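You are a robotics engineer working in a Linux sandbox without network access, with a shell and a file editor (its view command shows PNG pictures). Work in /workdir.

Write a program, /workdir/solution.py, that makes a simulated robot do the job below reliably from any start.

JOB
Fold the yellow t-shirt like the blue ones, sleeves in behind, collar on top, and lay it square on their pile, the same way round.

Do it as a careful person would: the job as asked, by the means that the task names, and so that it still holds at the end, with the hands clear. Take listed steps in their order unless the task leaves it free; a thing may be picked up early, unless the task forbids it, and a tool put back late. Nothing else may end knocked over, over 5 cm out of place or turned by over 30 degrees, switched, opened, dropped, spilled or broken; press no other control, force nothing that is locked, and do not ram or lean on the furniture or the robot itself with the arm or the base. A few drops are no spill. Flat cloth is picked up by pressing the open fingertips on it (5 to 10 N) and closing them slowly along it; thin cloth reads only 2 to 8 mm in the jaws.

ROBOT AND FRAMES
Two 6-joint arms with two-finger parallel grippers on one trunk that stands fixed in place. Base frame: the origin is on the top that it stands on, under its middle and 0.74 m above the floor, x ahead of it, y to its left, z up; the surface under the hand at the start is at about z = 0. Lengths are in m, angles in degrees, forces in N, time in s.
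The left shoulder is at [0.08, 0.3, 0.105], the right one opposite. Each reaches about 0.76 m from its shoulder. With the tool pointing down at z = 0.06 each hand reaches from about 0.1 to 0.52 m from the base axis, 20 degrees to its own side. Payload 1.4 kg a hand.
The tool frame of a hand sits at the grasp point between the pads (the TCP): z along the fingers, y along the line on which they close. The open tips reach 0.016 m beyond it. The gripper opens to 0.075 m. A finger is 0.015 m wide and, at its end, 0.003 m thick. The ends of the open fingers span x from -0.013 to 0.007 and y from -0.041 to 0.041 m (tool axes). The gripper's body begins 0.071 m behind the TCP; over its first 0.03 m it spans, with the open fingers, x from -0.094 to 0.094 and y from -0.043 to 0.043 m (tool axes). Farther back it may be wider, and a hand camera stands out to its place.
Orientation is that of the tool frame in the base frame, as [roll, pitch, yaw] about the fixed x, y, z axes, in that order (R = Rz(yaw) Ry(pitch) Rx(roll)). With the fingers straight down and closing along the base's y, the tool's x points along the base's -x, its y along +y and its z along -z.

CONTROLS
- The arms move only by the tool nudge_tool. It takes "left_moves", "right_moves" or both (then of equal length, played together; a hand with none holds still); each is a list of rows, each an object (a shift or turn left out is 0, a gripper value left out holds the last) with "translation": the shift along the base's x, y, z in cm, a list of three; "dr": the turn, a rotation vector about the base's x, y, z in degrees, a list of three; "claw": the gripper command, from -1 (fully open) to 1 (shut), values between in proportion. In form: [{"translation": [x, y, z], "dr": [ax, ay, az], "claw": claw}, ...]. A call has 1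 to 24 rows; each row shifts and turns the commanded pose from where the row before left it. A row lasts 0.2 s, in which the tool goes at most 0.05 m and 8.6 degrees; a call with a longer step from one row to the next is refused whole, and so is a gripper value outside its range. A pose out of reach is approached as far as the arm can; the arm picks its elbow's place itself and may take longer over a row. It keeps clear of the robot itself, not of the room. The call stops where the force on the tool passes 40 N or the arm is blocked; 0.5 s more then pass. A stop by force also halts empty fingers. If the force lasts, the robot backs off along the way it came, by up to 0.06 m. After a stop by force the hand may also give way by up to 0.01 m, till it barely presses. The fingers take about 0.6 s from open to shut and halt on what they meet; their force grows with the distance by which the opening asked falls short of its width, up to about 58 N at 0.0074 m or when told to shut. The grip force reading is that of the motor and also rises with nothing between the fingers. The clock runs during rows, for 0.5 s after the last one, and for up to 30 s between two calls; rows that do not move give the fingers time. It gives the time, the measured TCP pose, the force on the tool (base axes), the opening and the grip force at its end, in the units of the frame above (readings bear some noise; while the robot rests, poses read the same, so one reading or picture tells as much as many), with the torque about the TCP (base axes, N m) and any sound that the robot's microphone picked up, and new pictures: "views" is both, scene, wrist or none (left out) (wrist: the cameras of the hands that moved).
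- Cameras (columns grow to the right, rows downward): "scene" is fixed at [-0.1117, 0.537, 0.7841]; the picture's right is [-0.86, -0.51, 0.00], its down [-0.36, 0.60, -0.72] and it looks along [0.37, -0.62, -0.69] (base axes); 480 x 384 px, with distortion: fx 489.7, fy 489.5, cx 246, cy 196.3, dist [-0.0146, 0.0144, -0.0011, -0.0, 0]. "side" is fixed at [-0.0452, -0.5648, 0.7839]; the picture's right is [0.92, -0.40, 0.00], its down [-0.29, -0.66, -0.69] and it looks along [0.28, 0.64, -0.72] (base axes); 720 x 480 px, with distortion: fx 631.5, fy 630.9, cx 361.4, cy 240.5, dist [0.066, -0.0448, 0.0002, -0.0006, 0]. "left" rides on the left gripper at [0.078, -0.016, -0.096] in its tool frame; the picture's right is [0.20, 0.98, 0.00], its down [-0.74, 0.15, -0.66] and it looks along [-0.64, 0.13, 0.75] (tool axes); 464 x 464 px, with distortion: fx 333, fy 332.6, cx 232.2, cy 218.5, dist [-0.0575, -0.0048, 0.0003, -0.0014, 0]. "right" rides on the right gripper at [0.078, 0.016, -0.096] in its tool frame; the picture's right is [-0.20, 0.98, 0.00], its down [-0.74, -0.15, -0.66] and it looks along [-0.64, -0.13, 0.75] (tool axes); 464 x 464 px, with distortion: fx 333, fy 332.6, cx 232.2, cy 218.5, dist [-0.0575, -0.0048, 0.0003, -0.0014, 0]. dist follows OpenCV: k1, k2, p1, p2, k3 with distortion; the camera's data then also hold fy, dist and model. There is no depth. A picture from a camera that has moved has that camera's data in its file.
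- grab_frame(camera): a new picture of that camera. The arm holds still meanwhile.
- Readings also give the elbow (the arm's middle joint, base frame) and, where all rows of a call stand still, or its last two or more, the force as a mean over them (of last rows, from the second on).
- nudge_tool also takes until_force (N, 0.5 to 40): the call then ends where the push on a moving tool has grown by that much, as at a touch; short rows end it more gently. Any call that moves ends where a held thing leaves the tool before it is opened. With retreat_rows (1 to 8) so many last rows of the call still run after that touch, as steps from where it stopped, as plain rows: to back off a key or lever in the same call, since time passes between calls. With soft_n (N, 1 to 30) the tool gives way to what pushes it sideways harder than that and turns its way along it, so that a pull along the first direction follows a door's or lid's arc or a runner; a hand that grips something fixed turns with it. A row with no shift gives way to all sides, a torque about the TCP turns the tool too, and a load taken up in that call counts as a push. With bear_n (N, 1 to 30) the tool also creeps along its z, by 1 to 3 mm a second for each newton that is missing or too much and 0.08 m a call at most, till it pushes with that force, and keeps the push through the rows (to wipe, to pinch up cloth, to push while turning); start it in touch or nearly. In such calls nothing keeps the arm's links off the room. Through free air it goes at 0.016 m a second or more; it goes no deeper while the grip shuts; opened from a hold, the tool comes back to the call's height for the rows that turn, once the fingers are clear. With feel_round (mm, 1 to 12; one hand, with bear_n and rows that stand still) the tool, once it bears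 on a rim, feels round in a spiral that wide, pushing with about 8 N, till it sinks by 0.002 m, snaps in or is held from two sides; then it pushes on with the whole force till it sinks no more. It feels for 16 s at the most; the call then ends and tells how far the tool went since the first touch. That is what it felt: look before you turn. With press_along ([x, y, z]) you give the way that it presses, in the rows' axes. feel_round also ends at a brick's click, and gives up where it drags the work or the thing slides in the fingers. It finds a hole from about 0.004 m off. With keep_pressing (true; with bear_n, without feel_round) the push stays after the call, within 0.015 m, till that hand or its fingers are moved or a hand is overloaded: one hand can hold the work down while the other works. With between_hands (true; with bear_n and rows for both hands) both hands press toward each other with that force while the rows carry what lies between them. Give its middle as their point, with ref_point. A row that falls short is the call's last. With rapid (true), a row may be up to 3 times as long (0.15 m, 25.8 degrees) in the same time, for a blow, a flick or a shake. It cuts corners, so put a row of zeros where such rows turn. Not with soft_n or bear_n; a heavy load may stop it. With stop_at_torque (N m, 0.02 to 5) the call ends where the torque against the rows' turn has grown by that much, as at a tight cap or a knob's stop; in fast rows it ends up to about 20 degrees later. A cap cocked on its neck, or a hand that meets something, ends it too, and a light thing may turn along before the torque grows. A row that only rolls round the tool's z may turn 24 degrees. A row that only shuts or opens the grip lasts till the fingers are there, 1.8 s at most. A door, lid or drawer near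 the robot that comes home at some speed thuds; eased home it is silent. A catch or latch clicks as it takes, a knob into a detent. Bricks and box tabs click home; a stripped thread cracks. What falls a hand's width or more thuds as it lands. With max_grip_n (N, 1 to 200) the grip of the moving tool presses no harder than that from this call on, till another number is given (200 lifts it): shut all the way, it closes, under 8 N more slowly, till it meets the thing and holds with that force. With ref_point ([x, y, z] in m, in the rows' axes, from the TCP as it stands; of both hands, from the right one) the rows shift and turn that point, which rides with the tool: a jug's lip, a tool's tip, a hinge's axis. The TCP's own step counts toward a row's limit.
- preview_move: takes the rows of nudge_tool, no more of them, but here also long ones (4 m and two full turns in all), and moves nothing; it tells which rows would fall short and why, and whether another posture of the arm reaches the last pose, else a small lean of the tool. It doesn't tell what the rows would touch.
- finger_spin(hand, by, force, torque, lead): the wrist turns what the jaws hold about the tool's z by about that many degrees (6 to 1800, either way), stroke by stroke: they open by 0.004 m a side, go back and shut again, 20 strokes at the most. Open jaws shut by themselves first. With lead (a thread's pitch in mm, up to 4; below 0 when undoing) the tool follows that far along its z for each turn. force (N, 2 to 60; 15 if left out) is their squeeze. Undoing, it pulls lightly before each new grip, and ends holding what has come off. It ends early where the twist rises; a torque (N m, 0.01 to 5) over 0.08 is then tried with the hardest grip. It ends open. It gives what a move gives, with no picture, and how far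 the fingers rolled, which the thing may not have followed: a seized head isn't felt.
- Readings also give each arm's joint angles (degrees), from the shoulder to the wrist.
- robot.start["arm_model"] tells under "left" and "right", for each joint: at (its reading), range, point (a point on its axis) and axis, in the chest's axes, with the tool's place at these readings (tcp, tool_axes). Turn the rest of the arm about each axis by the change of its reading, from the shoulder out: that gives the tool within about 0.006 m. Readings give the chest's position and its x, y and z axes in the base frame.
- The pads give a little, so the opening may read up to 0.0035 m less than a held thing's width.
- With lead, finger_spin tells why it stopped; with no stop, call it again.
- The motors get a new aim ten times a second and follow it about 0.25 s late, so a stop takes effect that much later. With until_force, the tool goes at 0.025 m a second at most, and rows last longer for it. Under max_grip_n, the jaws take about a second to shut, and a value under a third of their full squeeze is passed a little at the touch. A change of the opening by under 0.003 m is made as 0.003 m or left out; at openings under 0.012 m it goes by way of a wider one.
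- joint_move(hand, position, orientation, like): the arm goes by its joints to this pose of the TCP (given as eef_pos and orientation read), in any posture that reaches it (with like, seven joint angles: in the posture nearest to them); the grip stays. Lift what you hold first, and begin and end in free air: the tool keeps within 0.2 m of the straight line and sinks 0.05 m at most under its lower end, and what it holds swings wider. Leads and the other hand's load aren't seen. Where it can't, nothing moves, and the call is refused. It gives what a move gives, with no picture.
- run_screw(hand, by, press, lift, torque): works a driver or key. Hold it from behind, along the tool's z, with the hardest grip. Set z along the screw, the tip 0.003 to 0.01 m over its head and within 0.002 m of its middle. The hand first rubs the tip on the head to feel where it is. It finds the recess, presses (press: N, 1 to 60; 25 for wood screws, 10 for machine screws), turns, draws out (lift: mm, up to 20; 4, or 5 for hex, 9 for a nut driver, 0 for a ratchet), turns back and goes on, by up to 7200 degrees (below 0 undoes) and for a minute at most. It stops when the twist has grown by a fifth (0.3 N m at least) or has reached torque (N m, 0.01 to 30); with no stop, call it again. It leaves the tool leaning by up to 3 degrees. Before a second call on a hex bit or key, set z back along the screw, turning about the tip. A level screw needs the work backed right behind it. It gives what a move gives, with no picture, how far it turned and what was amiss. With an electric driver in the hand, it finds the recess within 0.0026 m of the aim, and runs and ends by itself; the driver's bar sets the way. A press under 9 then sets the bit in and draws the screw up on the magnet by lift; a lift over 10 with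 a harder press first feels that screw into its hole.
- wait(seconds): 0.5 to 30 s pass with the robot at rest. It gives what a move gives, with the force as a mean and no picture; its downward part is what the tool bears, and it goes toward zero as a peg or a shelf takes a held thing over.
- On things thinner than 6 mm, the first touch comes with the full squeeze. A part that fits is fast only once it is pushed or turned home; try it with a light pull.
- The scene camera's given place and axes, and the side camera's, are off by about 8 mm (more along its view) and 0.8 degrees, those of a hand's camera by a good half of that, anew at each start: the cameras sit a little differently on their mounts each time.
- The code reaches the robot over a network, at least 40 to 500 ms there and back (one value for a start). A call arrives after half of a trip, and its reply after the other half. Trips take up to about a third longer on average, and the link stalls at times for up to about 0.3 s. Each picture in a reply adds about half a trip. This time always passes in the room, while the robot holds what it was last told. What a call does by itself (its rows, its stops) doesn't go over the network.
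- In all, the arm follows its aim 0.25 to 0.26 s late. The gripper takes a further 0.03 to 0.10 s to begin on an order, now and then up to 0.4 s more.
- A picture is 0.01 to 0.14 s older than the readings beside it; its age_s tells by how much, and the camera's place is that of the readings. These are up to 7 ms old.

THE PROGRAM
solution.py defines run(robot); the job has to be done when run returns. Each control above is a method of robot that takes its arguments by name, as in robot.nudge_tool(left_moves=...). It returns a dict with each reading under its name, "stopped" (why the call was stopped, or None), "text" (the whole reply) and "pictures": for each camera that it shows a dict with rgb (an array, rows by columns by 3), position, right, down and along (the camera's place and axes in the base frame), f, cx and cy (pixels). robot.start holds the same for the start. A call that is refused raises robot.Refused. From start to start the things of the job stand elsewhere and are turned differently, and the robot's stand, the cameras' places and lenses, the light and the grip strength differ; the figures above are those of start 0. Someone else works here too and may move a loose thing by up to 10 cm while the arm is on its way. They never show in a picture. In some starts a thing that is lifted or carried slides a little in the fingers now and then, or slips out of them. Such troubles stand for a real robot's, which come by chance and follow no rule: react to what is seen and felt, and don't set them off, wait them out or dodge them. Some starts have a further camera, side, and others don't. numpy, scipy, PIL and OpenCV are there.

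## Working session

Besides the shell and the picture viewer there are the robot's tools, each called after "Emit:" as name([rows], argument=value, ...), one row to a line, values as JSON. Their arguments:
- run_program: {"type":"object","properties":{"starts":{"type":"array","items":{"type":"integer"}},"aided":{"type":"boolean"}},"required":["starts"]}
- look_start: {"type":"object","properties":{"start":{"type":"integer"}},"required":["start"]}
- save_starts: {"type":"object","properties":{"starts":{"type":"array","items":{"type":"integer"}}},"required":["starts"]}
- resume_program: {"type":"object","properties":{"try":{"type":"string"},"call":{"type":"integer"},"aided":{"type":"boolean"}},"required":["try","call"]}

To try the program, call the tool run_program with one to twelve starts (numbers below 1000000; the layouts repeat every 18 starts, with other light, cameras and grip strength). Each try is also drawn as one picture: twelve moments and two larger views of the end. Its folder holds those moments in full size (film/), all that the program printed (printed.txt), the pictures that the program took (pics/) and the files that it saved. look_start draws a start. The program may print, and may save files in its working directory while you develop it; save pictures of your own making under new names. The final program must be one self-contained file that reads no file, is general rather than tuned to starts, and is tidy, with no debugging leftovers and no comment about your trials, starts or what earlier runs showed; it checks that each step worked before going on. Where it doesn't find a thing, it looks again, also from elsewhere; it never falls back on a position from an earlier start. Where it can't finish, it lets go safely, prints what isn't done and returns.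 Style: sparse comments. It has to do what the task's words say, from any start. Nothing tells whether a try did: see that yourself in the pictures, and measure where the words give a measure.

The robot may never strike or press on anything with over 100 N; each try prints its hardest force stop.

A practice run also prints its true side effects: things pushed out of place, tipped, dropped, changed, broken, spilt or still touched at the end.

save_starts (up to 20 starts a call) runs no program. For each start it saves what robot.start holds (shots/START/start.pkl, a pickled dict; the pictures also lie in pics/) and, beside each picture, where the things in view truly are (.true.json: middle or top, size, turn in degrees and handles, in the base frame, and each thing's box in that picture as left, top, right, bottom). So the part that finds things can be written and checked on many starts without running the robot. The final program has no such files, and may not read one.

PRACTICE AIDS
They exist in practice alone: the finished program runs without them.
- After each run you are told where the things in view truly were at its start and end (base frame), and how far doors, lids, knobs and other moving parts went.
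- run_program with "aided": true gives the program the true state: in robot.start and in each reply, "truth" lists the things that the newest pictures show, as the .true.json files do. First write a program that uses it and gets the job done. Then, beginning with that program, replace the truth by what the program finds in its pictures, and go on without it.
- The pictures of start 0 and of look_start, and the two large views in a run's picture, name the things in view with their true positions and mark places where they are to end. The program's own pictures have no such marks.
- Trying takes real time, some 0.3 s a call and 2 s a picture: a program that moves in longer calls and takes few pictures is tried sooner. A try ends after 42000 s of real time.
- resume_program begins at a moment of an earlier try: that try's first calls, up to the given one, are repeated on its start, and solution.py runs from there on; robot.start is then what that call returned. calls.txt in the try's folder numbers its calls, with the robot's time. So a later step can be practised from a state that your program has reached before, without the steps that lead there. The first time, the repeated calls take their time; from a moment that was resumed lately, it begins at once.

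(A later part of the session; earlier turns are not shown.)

```bash
cd /workdir; cat src/c_cam.py dev/x5.py dev/devlog.py; cat mk2.sh dev/fk.sh dev/ops.sh
```

```text
# Cameras. Every picture is mapped onto one grid on the table: rows run along x, columns along y.

CELL = .002
ORIGIN = np.array([-.1, -.62])
GRID = ORIGIN + CELL * np.stack(np.mgrid[:430, :620], -1)
TO_STAND = np.minimum(dist(GRID, 0) - .07, gap_to_bases(at(GRID)))
PAST_FINGERS = np.array([(0, 0), (464, 0), (464, 322), (337, 172), (299, 176), (286, 336), (235, 336), (215, 364),
                         (130, 360), (165, 148), (127, 135), (0, 243)])
OPEN_FINGERS = np.array(list(product([-.005], (-.04, .04), (.005, -.035))))
JOINT_DOUBT = np.array([.4, .5, .5, 2.2, 2.2, 2.4])
PLAY = np.array([.3, .2, .2, .25, .25, .25])


def cells(p):
    return (np.asarray(p)[..., :2] - ORIGIN) / CELL


def lookup(field, p):
    i = ((p - ORIGIN) / CELL + .5).astype(np.int32)
    return field[i[..., 0].clip(0, field.shape[0] - 1), i[..., 1].clip(0, field.shape[1] - 1)]


def fill(*polygons):
    mask = np.zeros(GRID.shape[:2], np.uint8)
    for polygon in polygons:
        cv2.fillPoly(mask, [np.round(cells(polygon)[:, ::-1] * 8).astype(np.int32)], 1, shift=3)
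    return mask > 0


def morph(mask, op, radius):
    disc = cv2.getStructuringElement(cv2.MORPH_ELLIPSE, (2 * round(radius / CELL) + 1,) * 2)
    return cv2.morphologyEx(mask.astype(np.uint8), op, disc) > 0


def depth_in(mask):
    """Distance to the mask's edge, positive inside."""
    inside, outside = (cv2.distanceTransform(m.astype(np.uint8), cv2.DIST_L2, 5) for m in (mask, ~mask))
    return np.clip((inside - outside) * CELL, -1, 1)


def largest(mask):
    n, labels, stats, _ = cv2.connectedComponentsWithStats(mask.astype(np.uint8))
    return labels == 1 + stats[1:, 4].argmax() if n > 1 else mask


def blur(a, sigma, weight=None):
    if weight is None:
        return cv2.GaussianBlur(a.astype(np.float32), (0, 0), sigma)
    return blur(a * weight, sigma) / (blur(weight, sigma) + 1e-4)


def backlash(h, q):
    """The shoulder falls back through its play when the arm's weight lies behind it."""
    p, _, joints = forward(h, q)
    weight = dot(np.array([1.1, .7, .9, .2]) @ (np.vstack([joints[1:4], p]) - joints[0]), unit(joints[0] - foot(h)))
    return np.array([0, -.55 * (weight < 0), 0, 0, 0, 0])


class View:
    def __init__(self, name, reply):
        picture = reply['pictures'][name]
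        self.name, self.rgb = name, np.ascontiguousarray(picture['rgb'])
        self.lens = picture['f'], picture.get('fy', picture['f']), picture['cx'], picture['cy']
        self.distortion = picture.get('dist', np.zeros(5))
        u, _, v = np.linalg.svd([picture[k] for k in ('right', 'down', 'along')])
        self.read = self.eye, self.axes = np.array(picture['position'], float), u @ v
        self.open = np.ones(self.rgb.shape[:2], np.uint8)
        if name in HANDS:
            self.joints = np.delete(reply[name + '_joint angles'], 2)
            self.backlash = backlash(name, self.joints)
            outline = (PAST_FINGERS - (232, 0)) * (SIDE[name], 1) + (232, 0)
            self.open = cv2.fillPoly(0 * self.open, [outline], 1)
        rows, columns = np.indices(self.open.shape)[:, ::4, ::4]
        sight = unit(at(np.stack([columns, rows], -1) - self.lens[2:], self.lens[0])) @ self.axes
        for h in HANDS:
            p, R, joints = forward(h, np.delete(reply[h + '_joint angles'], 2))
            first = 20 * (h == name)
            body = np.vstack([p + OPEN_FINGERS @ R.T, balls(p, R, joints)])[first:] - self.eye
            radii = np.r_[[.03] * 4, RADII.clip(.035, .05)][first:]
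            hidden = (hinge(sight @ body.T) ** 2 > dot(body, body) - radii ** 2).any(-1)
            self.open &= cv2.resize(1 - hidden.astype(np.uint8), self.open.shape[::-1])

    def corrected(self, own, arm=None):
        """Camera place and axes, given the errors of this view and of its arm in standard deviations."""
        eye, axes = self.read
        if self.name not in HANDS:
            return eye + .006 * own[:3], axes @ Rot.from_rotvec(.009 * own[3:]).as_matrix()
        p0, R0, _ = forward(self.name, self.joints)
        p, R, _ = forward(self.name, self.joints + JOINT_DOUBT * arm[:6] + PLAY * own + self.backlash)
        mount = Rot.from_rotvec(.005 * arm[12:]).as_matrix()
        return p + .004 * arm[6:9] + R @ ((eye - p0) @ R0 + .003 * arm[9:12]), axes @ R0 @ mount @ R.T

    def pixels(self, P):
        X = (P - self.eye) @ self.axes.T
        x, y = np.moveaxis(X[..., :2] / np.maximum(X[..., 2:], 1e-3), -1, 0).clip(-1.5, 1.5)
        (k1, k2, p1, p2, k3), (fx, fy, cx, cy), r = self.distortion, self.lens, x * x + y * y
        g = 1 + r * (k1 + r * (k2 + r * k3))
        return (fx * (x * g + 2 * p1 * x * y + p2 * (r + 2 * x * x)) + cx,
                fy * (y * g + p1 * (r + 2 * y * y) + 2 * p2 * x * y) + cy)

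    def warp(self, image, P):
        u, v = self.pixels(P)
        return cv2.remap(image, u.astype(np.float32), v.astype(np.float32), cv2.INTER_LINEAR)

    def overhead(self, z=0.):
        """The picture laid on the grid at height z, and where it shows the grid."""
        P = at(GRID, z)
        seen = (self.warp(self.open * 255, P) > 250) & (dist(P, self.eye) < 3 * self.eye[2])
        return self.warp(self.rgb, P), seen & ((P - self.eye) @ self.axes[2] > .05)

    def rays(self, p):
        X = (at(p) - self.eye) @ self.axes.T
        return X / X[:, 2:]


def grain(view):
    """The table's grain as this view shows it, with even contrast."""
    image, seen = view.overhead()
    r, g, b = np.moveaxis(image.astype(np.float32) + 4, -1, 0)
    wood = morph((r > 1.03 * g) & (g > 1.05 * b) & (b > .42 * g) & (g > 30), cv2.MORPH_CLOSE, .002)
    wood = morph(wood & seen, cv2.MORPH_ERODE, .004)
    shade = np.log(g + b)
    lines = (blur(shade, .9, wood) - blur(shade, 5, wood)) * wood
    return lines / np.sqrt(blur(lines ** 2, 18, wood) + 1e-5), wood


def landmarks(view):
    lines, wood = grain(view)
    sift = cv2.SIFT_create(2500, contrastThreshold=.03, edgeThreshold=25)
    points, looks = sift.detectAndCompute(np.clip(128 + 50 * lines, 0, 255).astype(np.uint8),
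                                          morph(wood, cv2.MORPH_ERODE, .004).astype(np.uint8))
    data = np.array([(*k.pt[::-1], np.radians(k.angle), np.log(k.size)) for k in points]).reshape(-1, 4)
    return ORIGIN + CELL * data[:, :2], looks, data[:, 2], data[:, 3]


def pair_up(a, b):
    if min(len(a[0]), len(b[0])) < 15:
        return None
    unlike = (a[1] ** 2).sum(1)[:, None] + (b[1] ** 2).sum(1) - 2 * a[1] @ b[1].T
    for axis in range(2):
        unlike[abs(a[0][:, axis, None] - b[0][:, axis]) > .11] = np.inf
    j = unlike.argmin(1)
    i = np.nonzero((unlike.argmin(0)[j] == np.arange(len(j))) & (unlike.min(1) < 300 ** 2)
                   & (abs(wrap(a[2] - b[2][j])) < .45) & (abs(a[3] - b[3][j]) < .4))[0]
    if len(i) < 15:
        return None
    _, agree = cv2.findHomography(a[0][i], b[0][j[i]], cv2.RANSAC, .004, maxIters=4000)
    if agree is None or agree.sum() < max(14, .15 * len(i)):
        return None
    i = i[agree.ravel() > 0]
    i = i[np.linspace(0, len(i) - 1, min(len(i), 40)).astype(int)]
    return a[0][i], b[0][j[i]]


def calibrate(views):
    """Bundle adjustment on the table's grain. Returns each arm's errors and moves the views to their true places."""
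    marks = [landmarks(v) for v in views]
    links = []
    for i, j in combinations(np.argsort([v.eye[2] for v in views]), 2):
        pair = pair_up(marks[i], marks[j])
        if pair is not None:
            links.append((np.full(len(pair[0]), i), np.full(len(pair[0]), j), views[i].rays(pair[0]),
                          views[j].rays(pair[1])))
    x = np.zeros(30 + 6 * len(views))

    def poses(x):
        arms = dict(zip(HANDS, x[:30].reshape(2, 15)))
        return [v.corrected(own, arms.get(v.name)) for v, own in zip(views, x[30:].reshape(-1, 6))]

    def misfit(flat):
        eyes, axes = flat[:, :3], flat[:, 3:].reshape(-1, 3, 3)
        d = np.einsum('ni,nij->nj', near_rays, axes[near])
        X = np.einsum('nij,nj->ni', axes[far], eyes[near] - d * eyes[near, 2:] / d[:, 2:] - eyes[far])
        return X[:, :2] / X[:, 2:] - far_rays[:, :2]

    def errors(x):
        return misfit(np.array([np.r_[eye, axes.ravel()] for eye, axes in poses(x)]))

    if links:
        near, far, near_rays, far_rays = map(np.concatenate, zip(*links))
        for i, spread in enumerate((.05, .02, .01, .005, .003, .003, .003)):
            e = errors(x)
            if i in (0, 2):
                J = np.stack([errors(x + d) - e for d in .01 * np.eye(len(x))], -1).reshape(-1, len(x)) / .01
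            w = np.repeat(1 / (spread ** 2 + (e ** 2).sum(1) / 2), 2)
            x = x - np.linalg.solve((J.T * w) @ J + np.eye(len(x)), (J.T * w) @ e.ravel() + x)
    for v, (eye, axes) in zip(views, poses(x)):
        v.eye, v.axes = eye, axes
    return dict(zip(HANDS, x[:30].reshape(2, 15)))


def register(view, marks, arm):
    """Takes up the play of the joints by fitting a hand camera's view to the known grain of the table."""
    pair = pair_up(landmarks(view), marks)
    if pair is None:
        return
    rays = view.rays(pair[0])

    def errors(own):
        view.eye, view.axes = view.corrected(own, arm)
        return np.r_[np.arcsinh((view.rays(pair[1]) - rays)[:, :2].ravel() / .004), own]

    errors(least_squares(errors, np.zeros(6), max_nfev=15).x)


def table_top(views):
    """The convex region in which pairs of views agree on the grain."""
    grains = [grain(v) for v in views]
    agree = np.zeros(GRID.shape[:2], bool)
    for (u, (a, wa)), (v, (b, wb)) in combinations(zip(views, grains), 2):
        if dist(u.eye, v.eye) > .15:
            both = wa & wb
            likeness = blur(a * b * both, 6) / np.sqrt(blur(a * a * both, 6) * blur(b * b * both, 6) + 1e-3)
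            agree |= morph((likeness > .62) & both, cv2.MORPH_OPEN, .016)
    agree = largest(morph(agree, cv2.MORPH_DILATE, .02)) & agree
    points = np.vstack([GRID[agree], [(-.05, .36), (-.05, -.36), (.12, .36), (.12, -.36), (.45, 0)]])
    hull = fill(cv2.convexHull(points.astype(np.float32))[:, 0])
    return depth_in(hull) > .022


class Colours:
    """Yellowness, blueness, redness and brightness of a view laid on the grid, set against the table's colour."""

    def __init__(self, view, z):
        image, seen = view.overhead(z)
        r, g, b = np.moveaxis(np.log(blur(image, .6) + 4), -1, 0)
        glare = image[..., 0] > 250
        wood = seen & ~glare & (r - b > .4) & (g > 3.6) & (g - b - .8 * (r - g) < .6) & (dist(GRID, (.28, 0)) < .38)
        red, warm = (np.median((r - g)[wood]), np.median((g - b)[wood])) if wood.any() else (.3, .45)
        self.red = np.where(glare, hinge(r - g - red), r - g - red)
        self.yellow = (g - b - warm - .8 * self.red - 2.5 * hinge(-.2 - self.red)) * (g > 2.9)
        self.blue, self.light, self.seen = (b - r) * (g > 3.1), g, seen & (image[..., 1] < 250)


def clutter(views):
    """Where things lie that are neither table nor t-shirt."""
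    maps = [Colours(v, .015) for v in views]
    odd = sum((abs(m.red) > .17) & (m.yellow < .2) & (m.blue < 0) & m.seen for m in maps)
    odd = (odd > .7 * sum(m.seen for m in maps)) & (odd > 1) & (TO_STAND > .03)
    return morph(morph(odd, cv2.MORPH_CLOSE, .008), cv2.MORPH_OPEN, .018)


class Frame:
    """Axes on the table; also takes arrays of them."""

    def __init__(self, origin, u, v):
        self.origin, self.u, self.v = origin, u, v

    def __call__(self, p):
        return self.origin + self.direction(p)

    def __getitem__(self, i):
        return Frame(self.origin[i], self.u[i], self.v[i])

    def direction(self, d):
        return d[0] * self.u + d[1] * self.v

    def own(self, p):
        return (p - self.origin) @ np.array([self.u, self.v]).T


def upright(origin, v):
    return Frame(origin, -across(v), v)


def fit_box(points, way):
    """Middle, direction (the one nearest to `way`) and size of the tightest rectangle round nearly all points."""
    turns = heading(angle(way) + np.radians(np.arange(-45, 45, .5)))
    spans = np.array([np.percentile(points @ t.T, (2, 98), axis=0) for t in (across(turns), turns)])
    sizes = (spans[:, 1] - spans[:, 0]) / .96
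    best = sizes.prod(0).argmin()
    return spans[..., best].mean(1) @ [across(turns[best]), turns[best]], turns[best], sizes[:, best]


class Pile:
    """The blue pile: middle, direction of the collar, and size across and along that."""
    HEIGHT = .04

    def __init__(self, views, table, way=None):
        levels = [[Colours(v, z) for v in views] for z in (.017, .03)]
        seen = [sum(m.seen for m in maps) for maps in levels]
        blue = [sum((m.blue > .03) & m.seen for m in maps) > .6 * n for maps, n in zip(levels, seen)]
        self.mask = largest(morph(blue[0] & blue[1] & morph(table, cv2.MORPH_DILATE, .05), cv2.MORPH_OPEN, .006))
        self.whole = self.mask.sum() * CELL ** 2 > .021 and seen[1][morph(self.mask, cv2.MORPH_DILATE, .012)].min() > 0
        if self.whole:
            self.middle, self.way, self.size = fit_box(GRID[self.mask], np.array([1., 0]) if way is None else way)
            if way is None:
                self.middle, self.way, self.size = fit_box(GRID[self.mask], self.collar_way(levels[1]))

    def collar_way(self, tops):
        seams = sum(abs(blur(m.light, .8) - blur(m.light, 2.5)) * m.seen for m in tops)
        seams /= sum(m.seen for m in tops) + .01
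        inner = depth_in(self.mask) > .014
        ways = self.way, -self.way, across(self.way), -across(self.way)
        return max(ways, key=lambda d: seams[inner & (dist(GRID, self.middle + .075 * d) < .05)].mean())

    def outside(self, p):
        d = p[..., :2] - self.middle
        return np.maximum(abs(d @ across(self.way)) - self.size[0] / 2, abs(d @ self.way) - self.size[1] / 2)


MOST_MOVES = 40
CAP = 165 * 60
VARIANT = dict(sweep=START // 18 % 2, carries=0)


def good_enough(job):
    VARIANT['carries'] += 1
    return VARIANT['carries'] > 1 or time.time() - T0 > CAP - 900 or 'f_start' in os.getcwd()


def note(job, views, shape):
    job.count = getattr(job, 'count', -1) + 1
    t = true_shirt(job.rig)
    log('NOTE', job.count, 'views', len(views), 'hidden', shape.hidden.sum(), 'cpu %.0f' % time.process_time(), t and (t['lies_open'], t['top_z']))
    dump('step%d' % job.count, job.rig, views, anchors=job.anchors, released=job.released, centre=shape.middle, clutter=np.packbits(job.rig.clutter), all=job.rig.reply.get('truth'))
    if job.rig.pile.outside(shape.middle) < -.03:
        VARIANT['sweep'] ^= 1


def timed(act):
    def call(job, *a, **kw):
        if time.time() - T0 > CAP + 1500 * (job.shape.area < .095 and getattr(job, 'folding', 0)):
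            raise Unfinished('time')
        return act(job, *a, **kw)
    return call


def marked(f, value):
    def call(job, *a):
        job.folding = value
        return f(job, *a)
    return call


Job.act, Job.fold, Job.spread = timed(Job.act), marked(Job.fold, 1), marked(Job.spread, 0)


def run(robot):
    job = Job(Spy(robot))
    try:
        job.work()
        print('done', job.moves)
    except Unfinished as why:
        print(why)
    except Exception:
        import traceback
        log(traceback.format_exc())
        print(traceback.format_exc()[-300:])


import os, pickle, time
LOG = open('log.txt', 'w', buffering=1)
START = int(os.getcwd().split('start')[-1].split('_')[0]) if 'start' in os.getcwd() else 0
np.set_printoptions(suppress=True, linewidth=190, precision=3)
T0 = time.time()


def log(*a):
    print(*a, file=LOG)


def true_shirt(rig):
    return next((t for t in rig.reply.get('truth', []) if 'yellow' in t['name']), None)


def dump(name, rig, views, **more):
    vs = [dict(v.__dict__, rgb=cv2.imencode('.png', v.rgb)[1], open=np.packbits(v.open)) for v in views]
    pickle.dump(dict(views=vs, truth=true_shirt(rig), errors=rig.errors, table=np.packbits(rig.table), commanded=rig.commanded,
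                     pile=rig.pile and (rig.pile.middle, rig.pile.way, rig.pile.size), **more), open(name + '.pkl', 'wb'))


class Spy:
    def __init__(s, robot):
        s.robot, s.start, s.Refused = robot, robot.start, robot.Refused

    def __getattr__(s, name):
        def call(**kw):
            t = time.time()
            if name == 'nudge_tool' and kw.get('views') == 'none' and any(r['claw'] > .9 for h in HANDS for r in kw.get(h + '_moves', [])):
                kw['views'] = 'scene'
            r = getattr(s.robot, name)(**kw)
            if name == 'preview_move' and 'every' not in r['text']:
                log('  PREVIEW', r['text'][:230])
            if name == 'joint_move':
                log('  JOINT MOVE', np.array(kw['position']), r[kw['hand'] + '_eef_pos'], r['clock'])
            if name == 'nudge_tool':
                log('  %4.0f +%3.0fs t=%.1f n=%d' % (t - T0, time.time() - t, r['clock'], len(kw.get('left_moves') or kw.get('right_moves'))),
                    *['%s %s F%s op %.4f %.0f' % (h[0], np.array(r[h + '_eef_pos']), np.round(r[h + '_wrist_force']).astype(int), r[h + '_opening'], r[h + '_grip_force']) for h in HANDS],
                    r['stopped'] or '', *[l[:200] for l in r['text'].split('\n') if 'reach' in l or 'sound' in l])
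            return r
        return call
#!/bin/sh
cd /workdir; if [ $# -gt 0 ]; then cat src/[a-y]*.py dev/devlog.py "$@" > solution.py; else cat src/*.py > solution.py; fi; python3 -m py_compile solution.py
#!/bin/sh
cd /workdir; echo "$@" | tr ' ' '\n' | OMP_NUM_THREADS=1 OPENBLAS_NUM_THREADS=1 xargs -P2 -I{} sh -c 'python3 dev/fake3.py {} $MISS 2>&1 | tail -6 | tr "\n" " "; echo "ops $(grep -c ^NOTE /tmp/f_start{}/log.txt)"'
#!/bin/sh
r=$1; shift
for s in "$@"; do f=/workdir/runs/${r}_start$s/log.txt; [ $r = f ] && f=/tmp/f_start$s/log.txt; echo "== $s"; awk '/^NOTE/{printf "| %s: ",$2} /^LIE/{printf "a%s e%s r%s f%s ",substr($3,3),$5,$11,$NF} /^(SIDE|PAIR|TIPS|HALF|CARRY|MISSED|LOST)/{printf "%s ",$1} /^FOLD SIDE/{printf "FOLD "} /^(UNTIDY|ON PILE|BOX|PILE MOVED)/{printf "%s ",$0} /^LAY/{if($3>0)printf "span%s ",$3} /PREVIEW/{printf "pv "} /^plan/{n++} /^NOTE/{if(n>1)printf "(plans %d) ",n; n=0} END{print ""}' $f | tr -d '[]'; done
```

```bash
cd /workdir; cat dev/fake3.py dev/use.py dev/c30.py dev/c31.py dev/c32.py dev/c13.py
```

```text
"""Stand-in with an origami cloth, to catch crashes and bad plans before a slow try."""
import sys,os,pickle,json,time,glob,numpy as np
st=int(sys.argv[1]); os.makedirs(f'/tmp/f_start{st}',exist_ok=True); os.chdir(f'/tmp/f_start{st}')
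for f in glob.glob('*'): os.remove(f)
exec(compile(open('/workdir/solution.py').read(),'/workdir/solution.py','exec'))
L=st%18; FAULT=float(sys.argv[2]) if len(sys.argv)>2 else 0
def truth(s):
    T={}
    for c in ('side','scene'):
        for t in json.load(open(f'/workdir/shots/{s}/pics/000_{c}.true.json'))['things']: T[(t['name'],tuple(t['centre']))]=t
    return list(T.values())
class Fake:
    class Refused(Exception): pass
    def __init__(s):
        s.start=pickle.load(open(f'/workdir/shots/{L}/start.pkl','rb')); s.st=dict(s.start); s.T=truth(L)
        s.rng=rng=np.random.default_rng(st); n=blur(rng.normal(size=GRID.shape[:2]),2.5)*.8
        table=(GRID[...,0]<.64)&(abs(GRID[...,1])<.42)
        for f in glob.glob('/workdir/runs/01[23]*/step0.pkl'):
            if int(f.split('start')[1].split('/')[0].split('_')[0])%18==L: table=depth_in(np.unpackbits(pickle.load(open(f,'rb'))['table'])[:table.size].reshape(table.shape)>0)>-.01
        s.tex=np.clip(np.array([200,150,95.])*np.exp(n)[...,None],0,255).astype(np.uint8); s.tex[~table]=(120,115,110)
        p=max([t for t in s.T if 'blue' in t['name']],key=lambda t:t['centre'][2]); s.w=w=heading(np.radians(p['yaw']+90)); s.pc=np.array(p['centre'][:2]); d=GRID-s.pc
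        s.top=0*s.tex; s.top[(abs(d@w)<.092)&(abs(d@across(w))<.082)]=(90,115,160); s.top[(abs(dist(d,w*.09)-.05)<.004)&(d@w<.092)]=(50,65,100)
        s.y=dict(next(t for t in s.T if 'yellow' in t['name']))
        s.M=GRID[fill(OUTLINE-CENTRE+SHEET)]-SHEET+CENTRE; s.X=np.array(s.y['centre'][:2])+rotated((s.M-CENTRE)*.5,rng.uniform(0,7)); s.up=0*s.M[:,0]-1; s.z=0*s.up; s.onpile=False
        s.pose={h:forward(h,np.delete(s.start[h+'_joint angles'],2))[:2] for h in HANDS}; s.p0=dict(s.pose); s.claw={h:-1 for h in HANDS}; s.trail=[]; s.held={}
        s.start=s.reply(list(s.start['pictures']))
    def reply(s,cams):
        r=dict(s.st,stopped=None,text='',pictures={},truth=[s.y])
        for h in HANDS:
            p,R=s.pose[h]; r[h+'_joint angles']=np.insert(inverse(h,p,R),2,0).tolist(); r[h+'_eef_pos']=p.tolist(); r[h+'_opening']=max(.003*(h in s.held),(1-s.claw[h])*.0375)
        if not cams: return r
        tex=s.tex.copy(); top=s.top.copy(); o=np.argsort(s.z,kind='stable'); col=np.where(((abs(s.M-PRINT)<(.033,.01)).all(1)&(s.up>0))[:,None],(200,60,45),(190,145,42))[o]
        for a,b in product((0,1),(0,1)):
            i=np.floor(cells(s.X[o])).astype(int)+(a,b); i=i.clip(0,(429,619)); tex[i[:,0],i[:,1]]=col; k=s.top[i[:,0],i[:,1]].any(-1)|s.onpile; top[i[k,0],i[k,1]]=col[k]
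        for c in cams:
            pic=dict(s.st['pictures'][c],dist=np.zeros(5))
            if c in HANDS:
                (p,R),(p0,R0)=s.pose[c],s.p0[c]; pic['position']=p+R@R0.T@(np.array(pic['position'])-p0)
                for k in ('right','down','along'): pic[k]=R@R0.T@pic[k]
            v,u=np.indices(pic['rgb'].shape[:2]); d=np.stack([(u-pic['cx'])/pic['f'],(v-pic['cy'])/pic['fy'],0*u+1],-1)@np.array([pic[k] for k in('right','down','along')])
            im=[]
            for t,z in ((tex,0.002),(top,.04)):
                P=cells(pic['position']-d*(pic['position'][2]-z)/np.minimum(d[...,2:],-.01)).astype(np.float32); im.append(cv2.remap(t,P[...,1],P[...,0],int(z<.01)))
            pic['rgb']=np.where(im[1].any(-1,keepdims=True),im[1],im[0]); r['pictures'][c]=pic
        return r
    def tip(s,h): return s.pose[h][0]+s.pose[h][1]@TIP
    def preview_move(s,**kw): return dict(text='every row is in reach')
    def joint_move(s,**kw): return s.reply([])
    def wait(s,**kw): return s.reply([])
    def nudge_tool(s,views='none',**kw):
        n=len(kw.get('left_moves') or kw['right_moves']); assert n<=24; worst=1; wq=0
        for i in range(n):
            for h in HANDS:
                if h+'_moves' not in kw: continue
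                r=kw[h+'_moves'][i]; d=np.array(r['translation'])/100; w=np.array(r['dr']); assert dist(d,0)<=.05 and dist(w,0)<=8.6
                p,R=s.pose[h]; s.pose[h]=p+d,Rot.from_rotvec(w,degrees=True).as_matrix()@R
                if r['claw']>.97>=s.claw[h]:
                    e=dist(s.X,s.tip(h)[:2])
                    if e.min()<.015 and s.rng.random()>FAULT:
                        k=np.nonzero(e<e.min()+.003)[0]; s.held[h]=k[s.z[k].argmax()],s.tip(h)[:2],s.pose[h][1][:2,1]
                s.claw[h]=r['claw']
            q=np.concatenate([inverse(h,*s.pose[h]) for h in HANDS]); c=clearance(q); wq=(i,n,q.round().astype(int),list(s.held)) if c<worst else wq; worst=min(worst,c)
            if s.held:
                s.trail.append(np.mean([s.tip(h) for h in s.held],0))
                if all(s.claw[h]<=.9 for h in s.held): s.dropped(np.array(s.trail)); s.trail=[]; s.held={}
        if worst<.003: print('FAKE tight',round(s.st['clock']),worst.round(3),*wq)
        s.st['clock']+=.2*n+.9
        return s.reply(HANDS if views!='none' else [])
    def dropped(s,T):
        hs=list(s.held); K=[s.held[h][0] for h in hs]; P=np.array([s.tip(h)[:2] for h in hs]); P0=np.array([s.held[h][1] for h in hs])
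        if dist(P,P0).max()<.02 and T[:,2].max()<.08: return
        V=unit(T[np.nonzero(T[:,2]>T[-1,2]+.06)[0][-1] if T[:,2].max()>T[-1,2]+.06 else 0,:2]-P.mean(0))
        if len(hs)==2 and dist(*P)<.16 and .215<T[:,2].max()<.31:
            l0,l1=unit(P0[1]-P0[0]),unit(P[1]-P[0]); c0=np.sign(across(l0)@(s.X.mean(0)-P0.mean(0))); c1=np.sign(across(l1)@V); d=s.X-P0.mean(0)
            s.X=P.mean(0)+np.outer(d@l0,l1)+np.outer(d@across(l0)*c0+.002,across(l1)*c1); s.onpile=dist(P.mean(0),s.pc)<.14
            if c0!=c1: s.up*=-1; s.z*=-1
        elif T[:,2].max()<.21:
            if len(hs)==2:
                m=(P+P0)/2; n=across(unit(m[1]-m[0])) if dist(*m)>.2 else unit((P0-P).sum(0)); n=n*np.sign(n@(P0-P).sum(0))
            else: n=unit(P0[0]-P[0])
            e=(s.X-(P+P0).mean(0)/2)@n; k=e>0; s.X=s.X-2*np.outer(e*k,n); s.up[k]*=-1; s.z[k]=2*s.z.max()+1-s.z[k]
        elif len(hs)==1:
            d=s.M-s.M[K[0]]; a=wrap(angle(d)-angle(CENTRE-s.M[K[0]])); r=dist(d,0); b=np.arcsin(np.sin(a*7))*.13
            s.X=P[0]+np.outer(r*np.cos(b),V)+np.outer(r*np.sin(b),across(V)); s.up=0*r-1; s.z=0*r; s.onpile=False
        else:
            A,B=s.M[K]; l=unit(B-A); U=unit(P[1]-P[0]); W=across(U)*np.sign(across(U)@V); d=s.M-(A+B)/2; b=d@across(l)
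            s.X=P.mean(0)+np.outer(d@l,U)+np.outer(abs(b),W); s.up=np.sign(b)*np.sign(across(U)@V); s.z=np.sign(b)*s.rng.choice((1,-1))+1.; s.onpile=False
            if abs(dist(A,B)-dist(*P))>.03: print('FAKE span',dist(A,B).round(3),dist(*P).round(3))
    def grab_frame(s,camera): return s.reply([camera])
t=time.time(); f=Fake(); run(f); d=f.X-f.pc; k=dist(f.M,(0,.35)).argmin()
print('START',st,'clock %.0f cpu %.0f'%(f.st['clock'],time.time()-t),'u',np.percentile(d@across(f.w),(0,100)).round(3),'v',np.percentile(d@f.w,(0,100)).round(3),'collar',(d[k]@np.array([across(f.w),f.w]).T).round(3),'up',f.up[k],'top',f.z[k]==f.z.max())
import glob,sys,pickle,json,time,os
for f in sorted(glob.glob('/workdir/src/[a-y]*.py')): exec(compile(open(f).read(),f,'exec'))
sys.path.insert(0,'/workdir/dev')
from mont import mont
np.set_printoptions(suppress=True,linewidth=190,precision=3)
def show(im): return np.ascontiguousarray(im[::-1,::-1,::-1])
def px(p): return (np.array(GRID.shape[1::-1])-1-cells(p)[...,::-1]).round().astype(np.int32)
def edge(im,mask,col):
    cv2.drawContours(im,cv2.findContours(np.ascontiguousarray(mask[::-1,::-1]).astype(np.uint8),cv2.RETR_LIST,cv2.CHAIN_APPROX_NONE)[0],-1,col,1)
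def truth(s):
    T={}
    for c in ('side','scene','left','right'):
        try:
            for t in json.load(open(f'/workdir/shots/{s}/pics/000_{c}.true.json'))['things']: T[(t['name'],tuple(t['centre']))]=t
        except Exception: pass
    return list(T.values())
def true_pile(s): return max([t for t in truth(s) if 'blue' in t['name']],key=lambda t:t['centre'][2])
def undump(f):
    d=pickle.load(open(f,'rb')); V=[]
    for x in d['views']:
        v=View.__new__(View); v.__dict__.update(x); v.rgb=cv2.imdecode(x['rgb'],1); v.open=np.unpackbits(x['open'])[:v.rgb[...,0].size].reshape(v.rgb.shape[:2]); V.append(v)
        if v.name in HANDS: v.backlash=backlash(v.name,v.joints)
    rig=Rig.__new__(Rig); rig.errors=d['errors']; rig.table=np.unpackbits(d['table'])[:GRID[...,0].size].reshape(GRID.shape[:2])>0
    rig.pile=Pile.__new__(Pile); rig.pile.middle,rig.pile.way,rig.pile.size=d['pile']
    rig.clutter=np.unpackbits(d['clutter'])[:rig.table.size].reshape(rig.table.shape)>0 if 'clutter' in d else rig.table&False
    return rig,V,d
def fused(V,z):
    o=[v.overhead(z) for v in V]; w=[(cv2.distanceTransform(m.astype(np.uint8),2,3).clip(0,8)*(-unit(at(GRID)-v.eye)[...,2])**12)[...,None]**2 for (a,m),v in zip(o,V)]
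    g=[110/np.median(a[m][:,1]) for a,m in o]
    return np.clip(sum(a*k*x for (a,m),k,x in zip(o,w,g))/(sum(w)+1e-12),0,255).astype(np.uint8)
def crop(im,c,r=.29):
    x,y=px(np.array(c)); n=int(r/CELL); im=np.pad(im,((n,n),(n,n),(0,0))); return np.ascontiguousarray(im[y:y+2*n,x:x+2*n])
def mark(im,t):
    if t:
        for p,col in zip(t['own_corners']+[t['neck']],[(0,0,255),(0,0,255),(255,0,0),(255,0,0),(0,160,0)]): cv2.circle(im,tuple(px(np.array(p)).tolist()),3,col,-1)
exec(open('/workdir/dev/use.py').read())
HALFW=float(sys.argv[1])
for L in range(18):
    p=true_pile(L); m=np.array(p['centre'][:2]); way=heading(np.radians(p['yaw']+90)); F=upright(m,way); out=[]
    rig=Rig.__new__(Rig); rig.pile=Pile.__new__(Pile); rig.pile.middle,rig.pile.way,rig.pile.size=m,way,np.array([.16,.185])
    for s in (1,-1):
        txt=''
        for v,z,firm in ((-.085,.056,1),(.145,.245,0)):
            P={h:F((s*SIDE[h]*HALFW,v)) for h in HANDS}; d=unit(P['left']-P['right']); best=None
            for ln in (.3,0,.7):
              for sc in (0,.5):
                K={h:[key(at(P[h],z),way,firm,lean=at(-ln*SIDE[h]*d+sc*SIDE[h]*way*np.sign(-way[1]),-1))] for h in HANDS}
                for h in HANDS: K[h][0][9:12]=(5,15,3)
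                Q,c=solve(K,rig.ground,MARGIN)
                K={h:np.array([key(at(P[h],z),way,firm,lean=at(-.3*SIDE[h]*d,-1))]) for h in HANDS}
                for h in HANDS: K[h][0][9:12]=(5,15,3)
                Q,c=refine(Q,K,rig.ground,MARGIN)
                if best is None: c0=c
                if best is None or c<best[1]: best=Q,c
            Q,c=best
            R=[forward(h,Q[0,6*i:6*i+6])[1] for i,h in enumerate(HANDS)]
            txt+=' %3d(%3d)/%3d'%(c,c0,holding_cost(HANDS,[P[h] for h in HANDS],[way]*2))
            txt+='(t%2.0f l%2.0f y%2.0f)'%(max(np.degrees(abs(r[2,1])) for r in R),max(np.degrees(np.arccos(-r[2,2])) for r in R),max(abs(np.degrees(wrap(angle(r[:2,1])-angle(way),np.pi))) for r in R))
        out.append('a%4.0f'%np.degrees(wrap(angle(d)-np.pi/2)+np.pi/2)+txt)
    print('%2d'%L,m,' | '.join(out))
exec(open('/workdir/dev/use.py').read())
th=int(sys.argv[1]); rng=np.random.default_rng(th); out=[]; t0=time.time()
while time.time()-t0<200:
    a=rng.uniform(-50,90); c=np.array([rng.uniform(.12,.56),rng.uniform(-.3,.3)]); u=heading(np.radians(a)); v=across(u)
    P=[c+s*.068*u for s in (1,-1)]
    if holding_cost(HANDS,P,[v]*2)>70: continue
    def K(ln,sc,yaw):
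        k={h:[key(at(p,0),rotated(v,yaw),2,lean=at(-ln*SIDE[h]*u+sc*SIDE[h]*v,-1))] for h,p in zip(HANDS,P)}
        return k
    true={h:np.array(k) for h,k in K(.3,0,0).items()}
    for h in HANDS: true[h][:,10]=7
    best=None
    for pat in ((.3,0,0),(0,0,.6),(0,0,-.6)):
        k=K(*pat)
        for pair in product(*[guesses(h,k[h]) for h in HANDS]):
            Q,cost=refine(np.hstack(pair),true,lambda p,s=0:0*p[...,0],MARGIN)
            if best is None or cost<best[1]: best=Q,cost
    out.append((*c,a,best[1],*best[0][0]))
np.save('/tmp/pairs%d.npy'%th,out); print(len(out))
exec(open('/workdir/dev/use.py').read())
D=np.vstack([np.load('/tmp/pairs%d.npy'%i) for i in (0,1)]); u=heading(np.radians(D[:,2])); v=across(u); L,R=D[:,:2]+.068*u,D[:,:2]-.068*u
base=reach_cost('left',L,v)+reach_cost('right',R,v); y=np.log(5+D[:,3])
print('now',np.std(np.log(5+holding_cost(HANDS,[L,R],[v]*2))-y))
def gap(p,a,b): return dist(p, a + (b - a) * np.clip(dot(p - a, b - a) / (dot(b - a, b - a) + 1e-9), 0, 1)[..., None])
a,b=foot('left')[:2],foot('right')[:2]
def model(x):
    c=x[3]*base
    for p,f,q in ((L,a,R),(R,b,L)): c=c+(hinge(x[0]+x[1]*hinge(dist(q,b if f is a else a)-x[4])-gap(p,b if f is a else a,q))/x[2])**2
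    return c
r=least_squares(lambda x:np.log(5+model(x))-y,[.1,.5,.015,1,.42]); print(r.x,np.std(r.fun))
m=model(r.x)
for lo,hi in ((0,3),(3,8),(8,15),(15,30),(30,60),(60,999)):
    k=(m>=lo)&(m<hi); print(lo,hi,k.sum(),np.percentile(D[k,3],(10,50,90,100)).round())
exec(open('/workdir/dev/use.py').read())
log=lambda *a:None
ims=[]
def rig_of(L):
    f=glob.glob(f'/workdir/runs/01[23]_start{L}/*.pkl'); rig,V,d=undump(f[0]); rig.clutter=morph(clutter(V),cv2.MORPH_DILATE,.03)
    p=true_pile(L); rig.pile.middle=np.array(p['centre'][:2]); rig.pile.way=heading(np.radians(p['yaw']+90)); rig.pile.size=np.array([.156,.18]); return rig
for L in map(int,sys.argv[1:]):
    job=Job.__new__(Job); rig=job.rig=rig_of(L); txt=''
    im=np.zeros(GRID.shape[:2]+(3,),np.uint8); im[rig.table]=(150,120,80); im[rig.ground(GRID)>.01]=(60,90,200); im[rig.clutter]=(40,120,40); im=show(im)
    for cuff_left,col in ((0,(0,255,255)),(1,(255,255,255))):
        hem,cuff=[POINTS[n,1][0]+BITE*POINTS[n,1][1] for n in('hem','cuff')]
        line = unit(cuff - hem) * (1 if cuff_left else -1)
        own = Frame((hem + cuff) / 2, line, across(line) * np.sign(across(line) @ (CENTRE - hem)))
        frames, span = lay_frames(), dist(hem, cuff)
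        grasps={'left':Grasp(np.array([.3,.15]),np.array([0,-1])),'right':Grasp(np.array([.3,-.15]),np.array([0,1]))}
        shirts = Frame(frames(own.own(np.zeros(2))), *(frames.direction(own.own(own.origin + d)) for d in np.eye(2)))
        a,b=job.laying_cost(frames, grasps, span, .41),job.folding_cost(shirts)
        hand=dot(across(frames.u),frames.v)>0
        for k in (0,1):
            c=a+b+1e3*(hand==k); i=c.argmin()
            cv2.polylines(im,[px(np.array([shirts[i](q) for q in OUTLINE]))],1,col,1+2*k); cv2.line(im,*(tuple(px(shirts[i](q)).tolist()) for q in (hem,cuff)),col,5); txt+=' %.0f+%.0f'%(a[i],b[i])
    for q in ((0,0),(.06,.3),(.06,-.3)): cv2.circle(im,tuple(px(np.array(q)).tolist()),25,(0,0,0),-1)
    cv2.arrowedLine(im,*(tuple(px(rig.pile.middle+k*rig.pile.way).tolist()) for k in (0,.08)),(255,255,255),2)
    cv2.putText(im,'%d'%L+txt,(63,30),0,.85,(255,255,255),2); ims.append(im[:,60:-60]); print(L,txt)
mont(ims,'/workdir/v/a.png',6,270)
```

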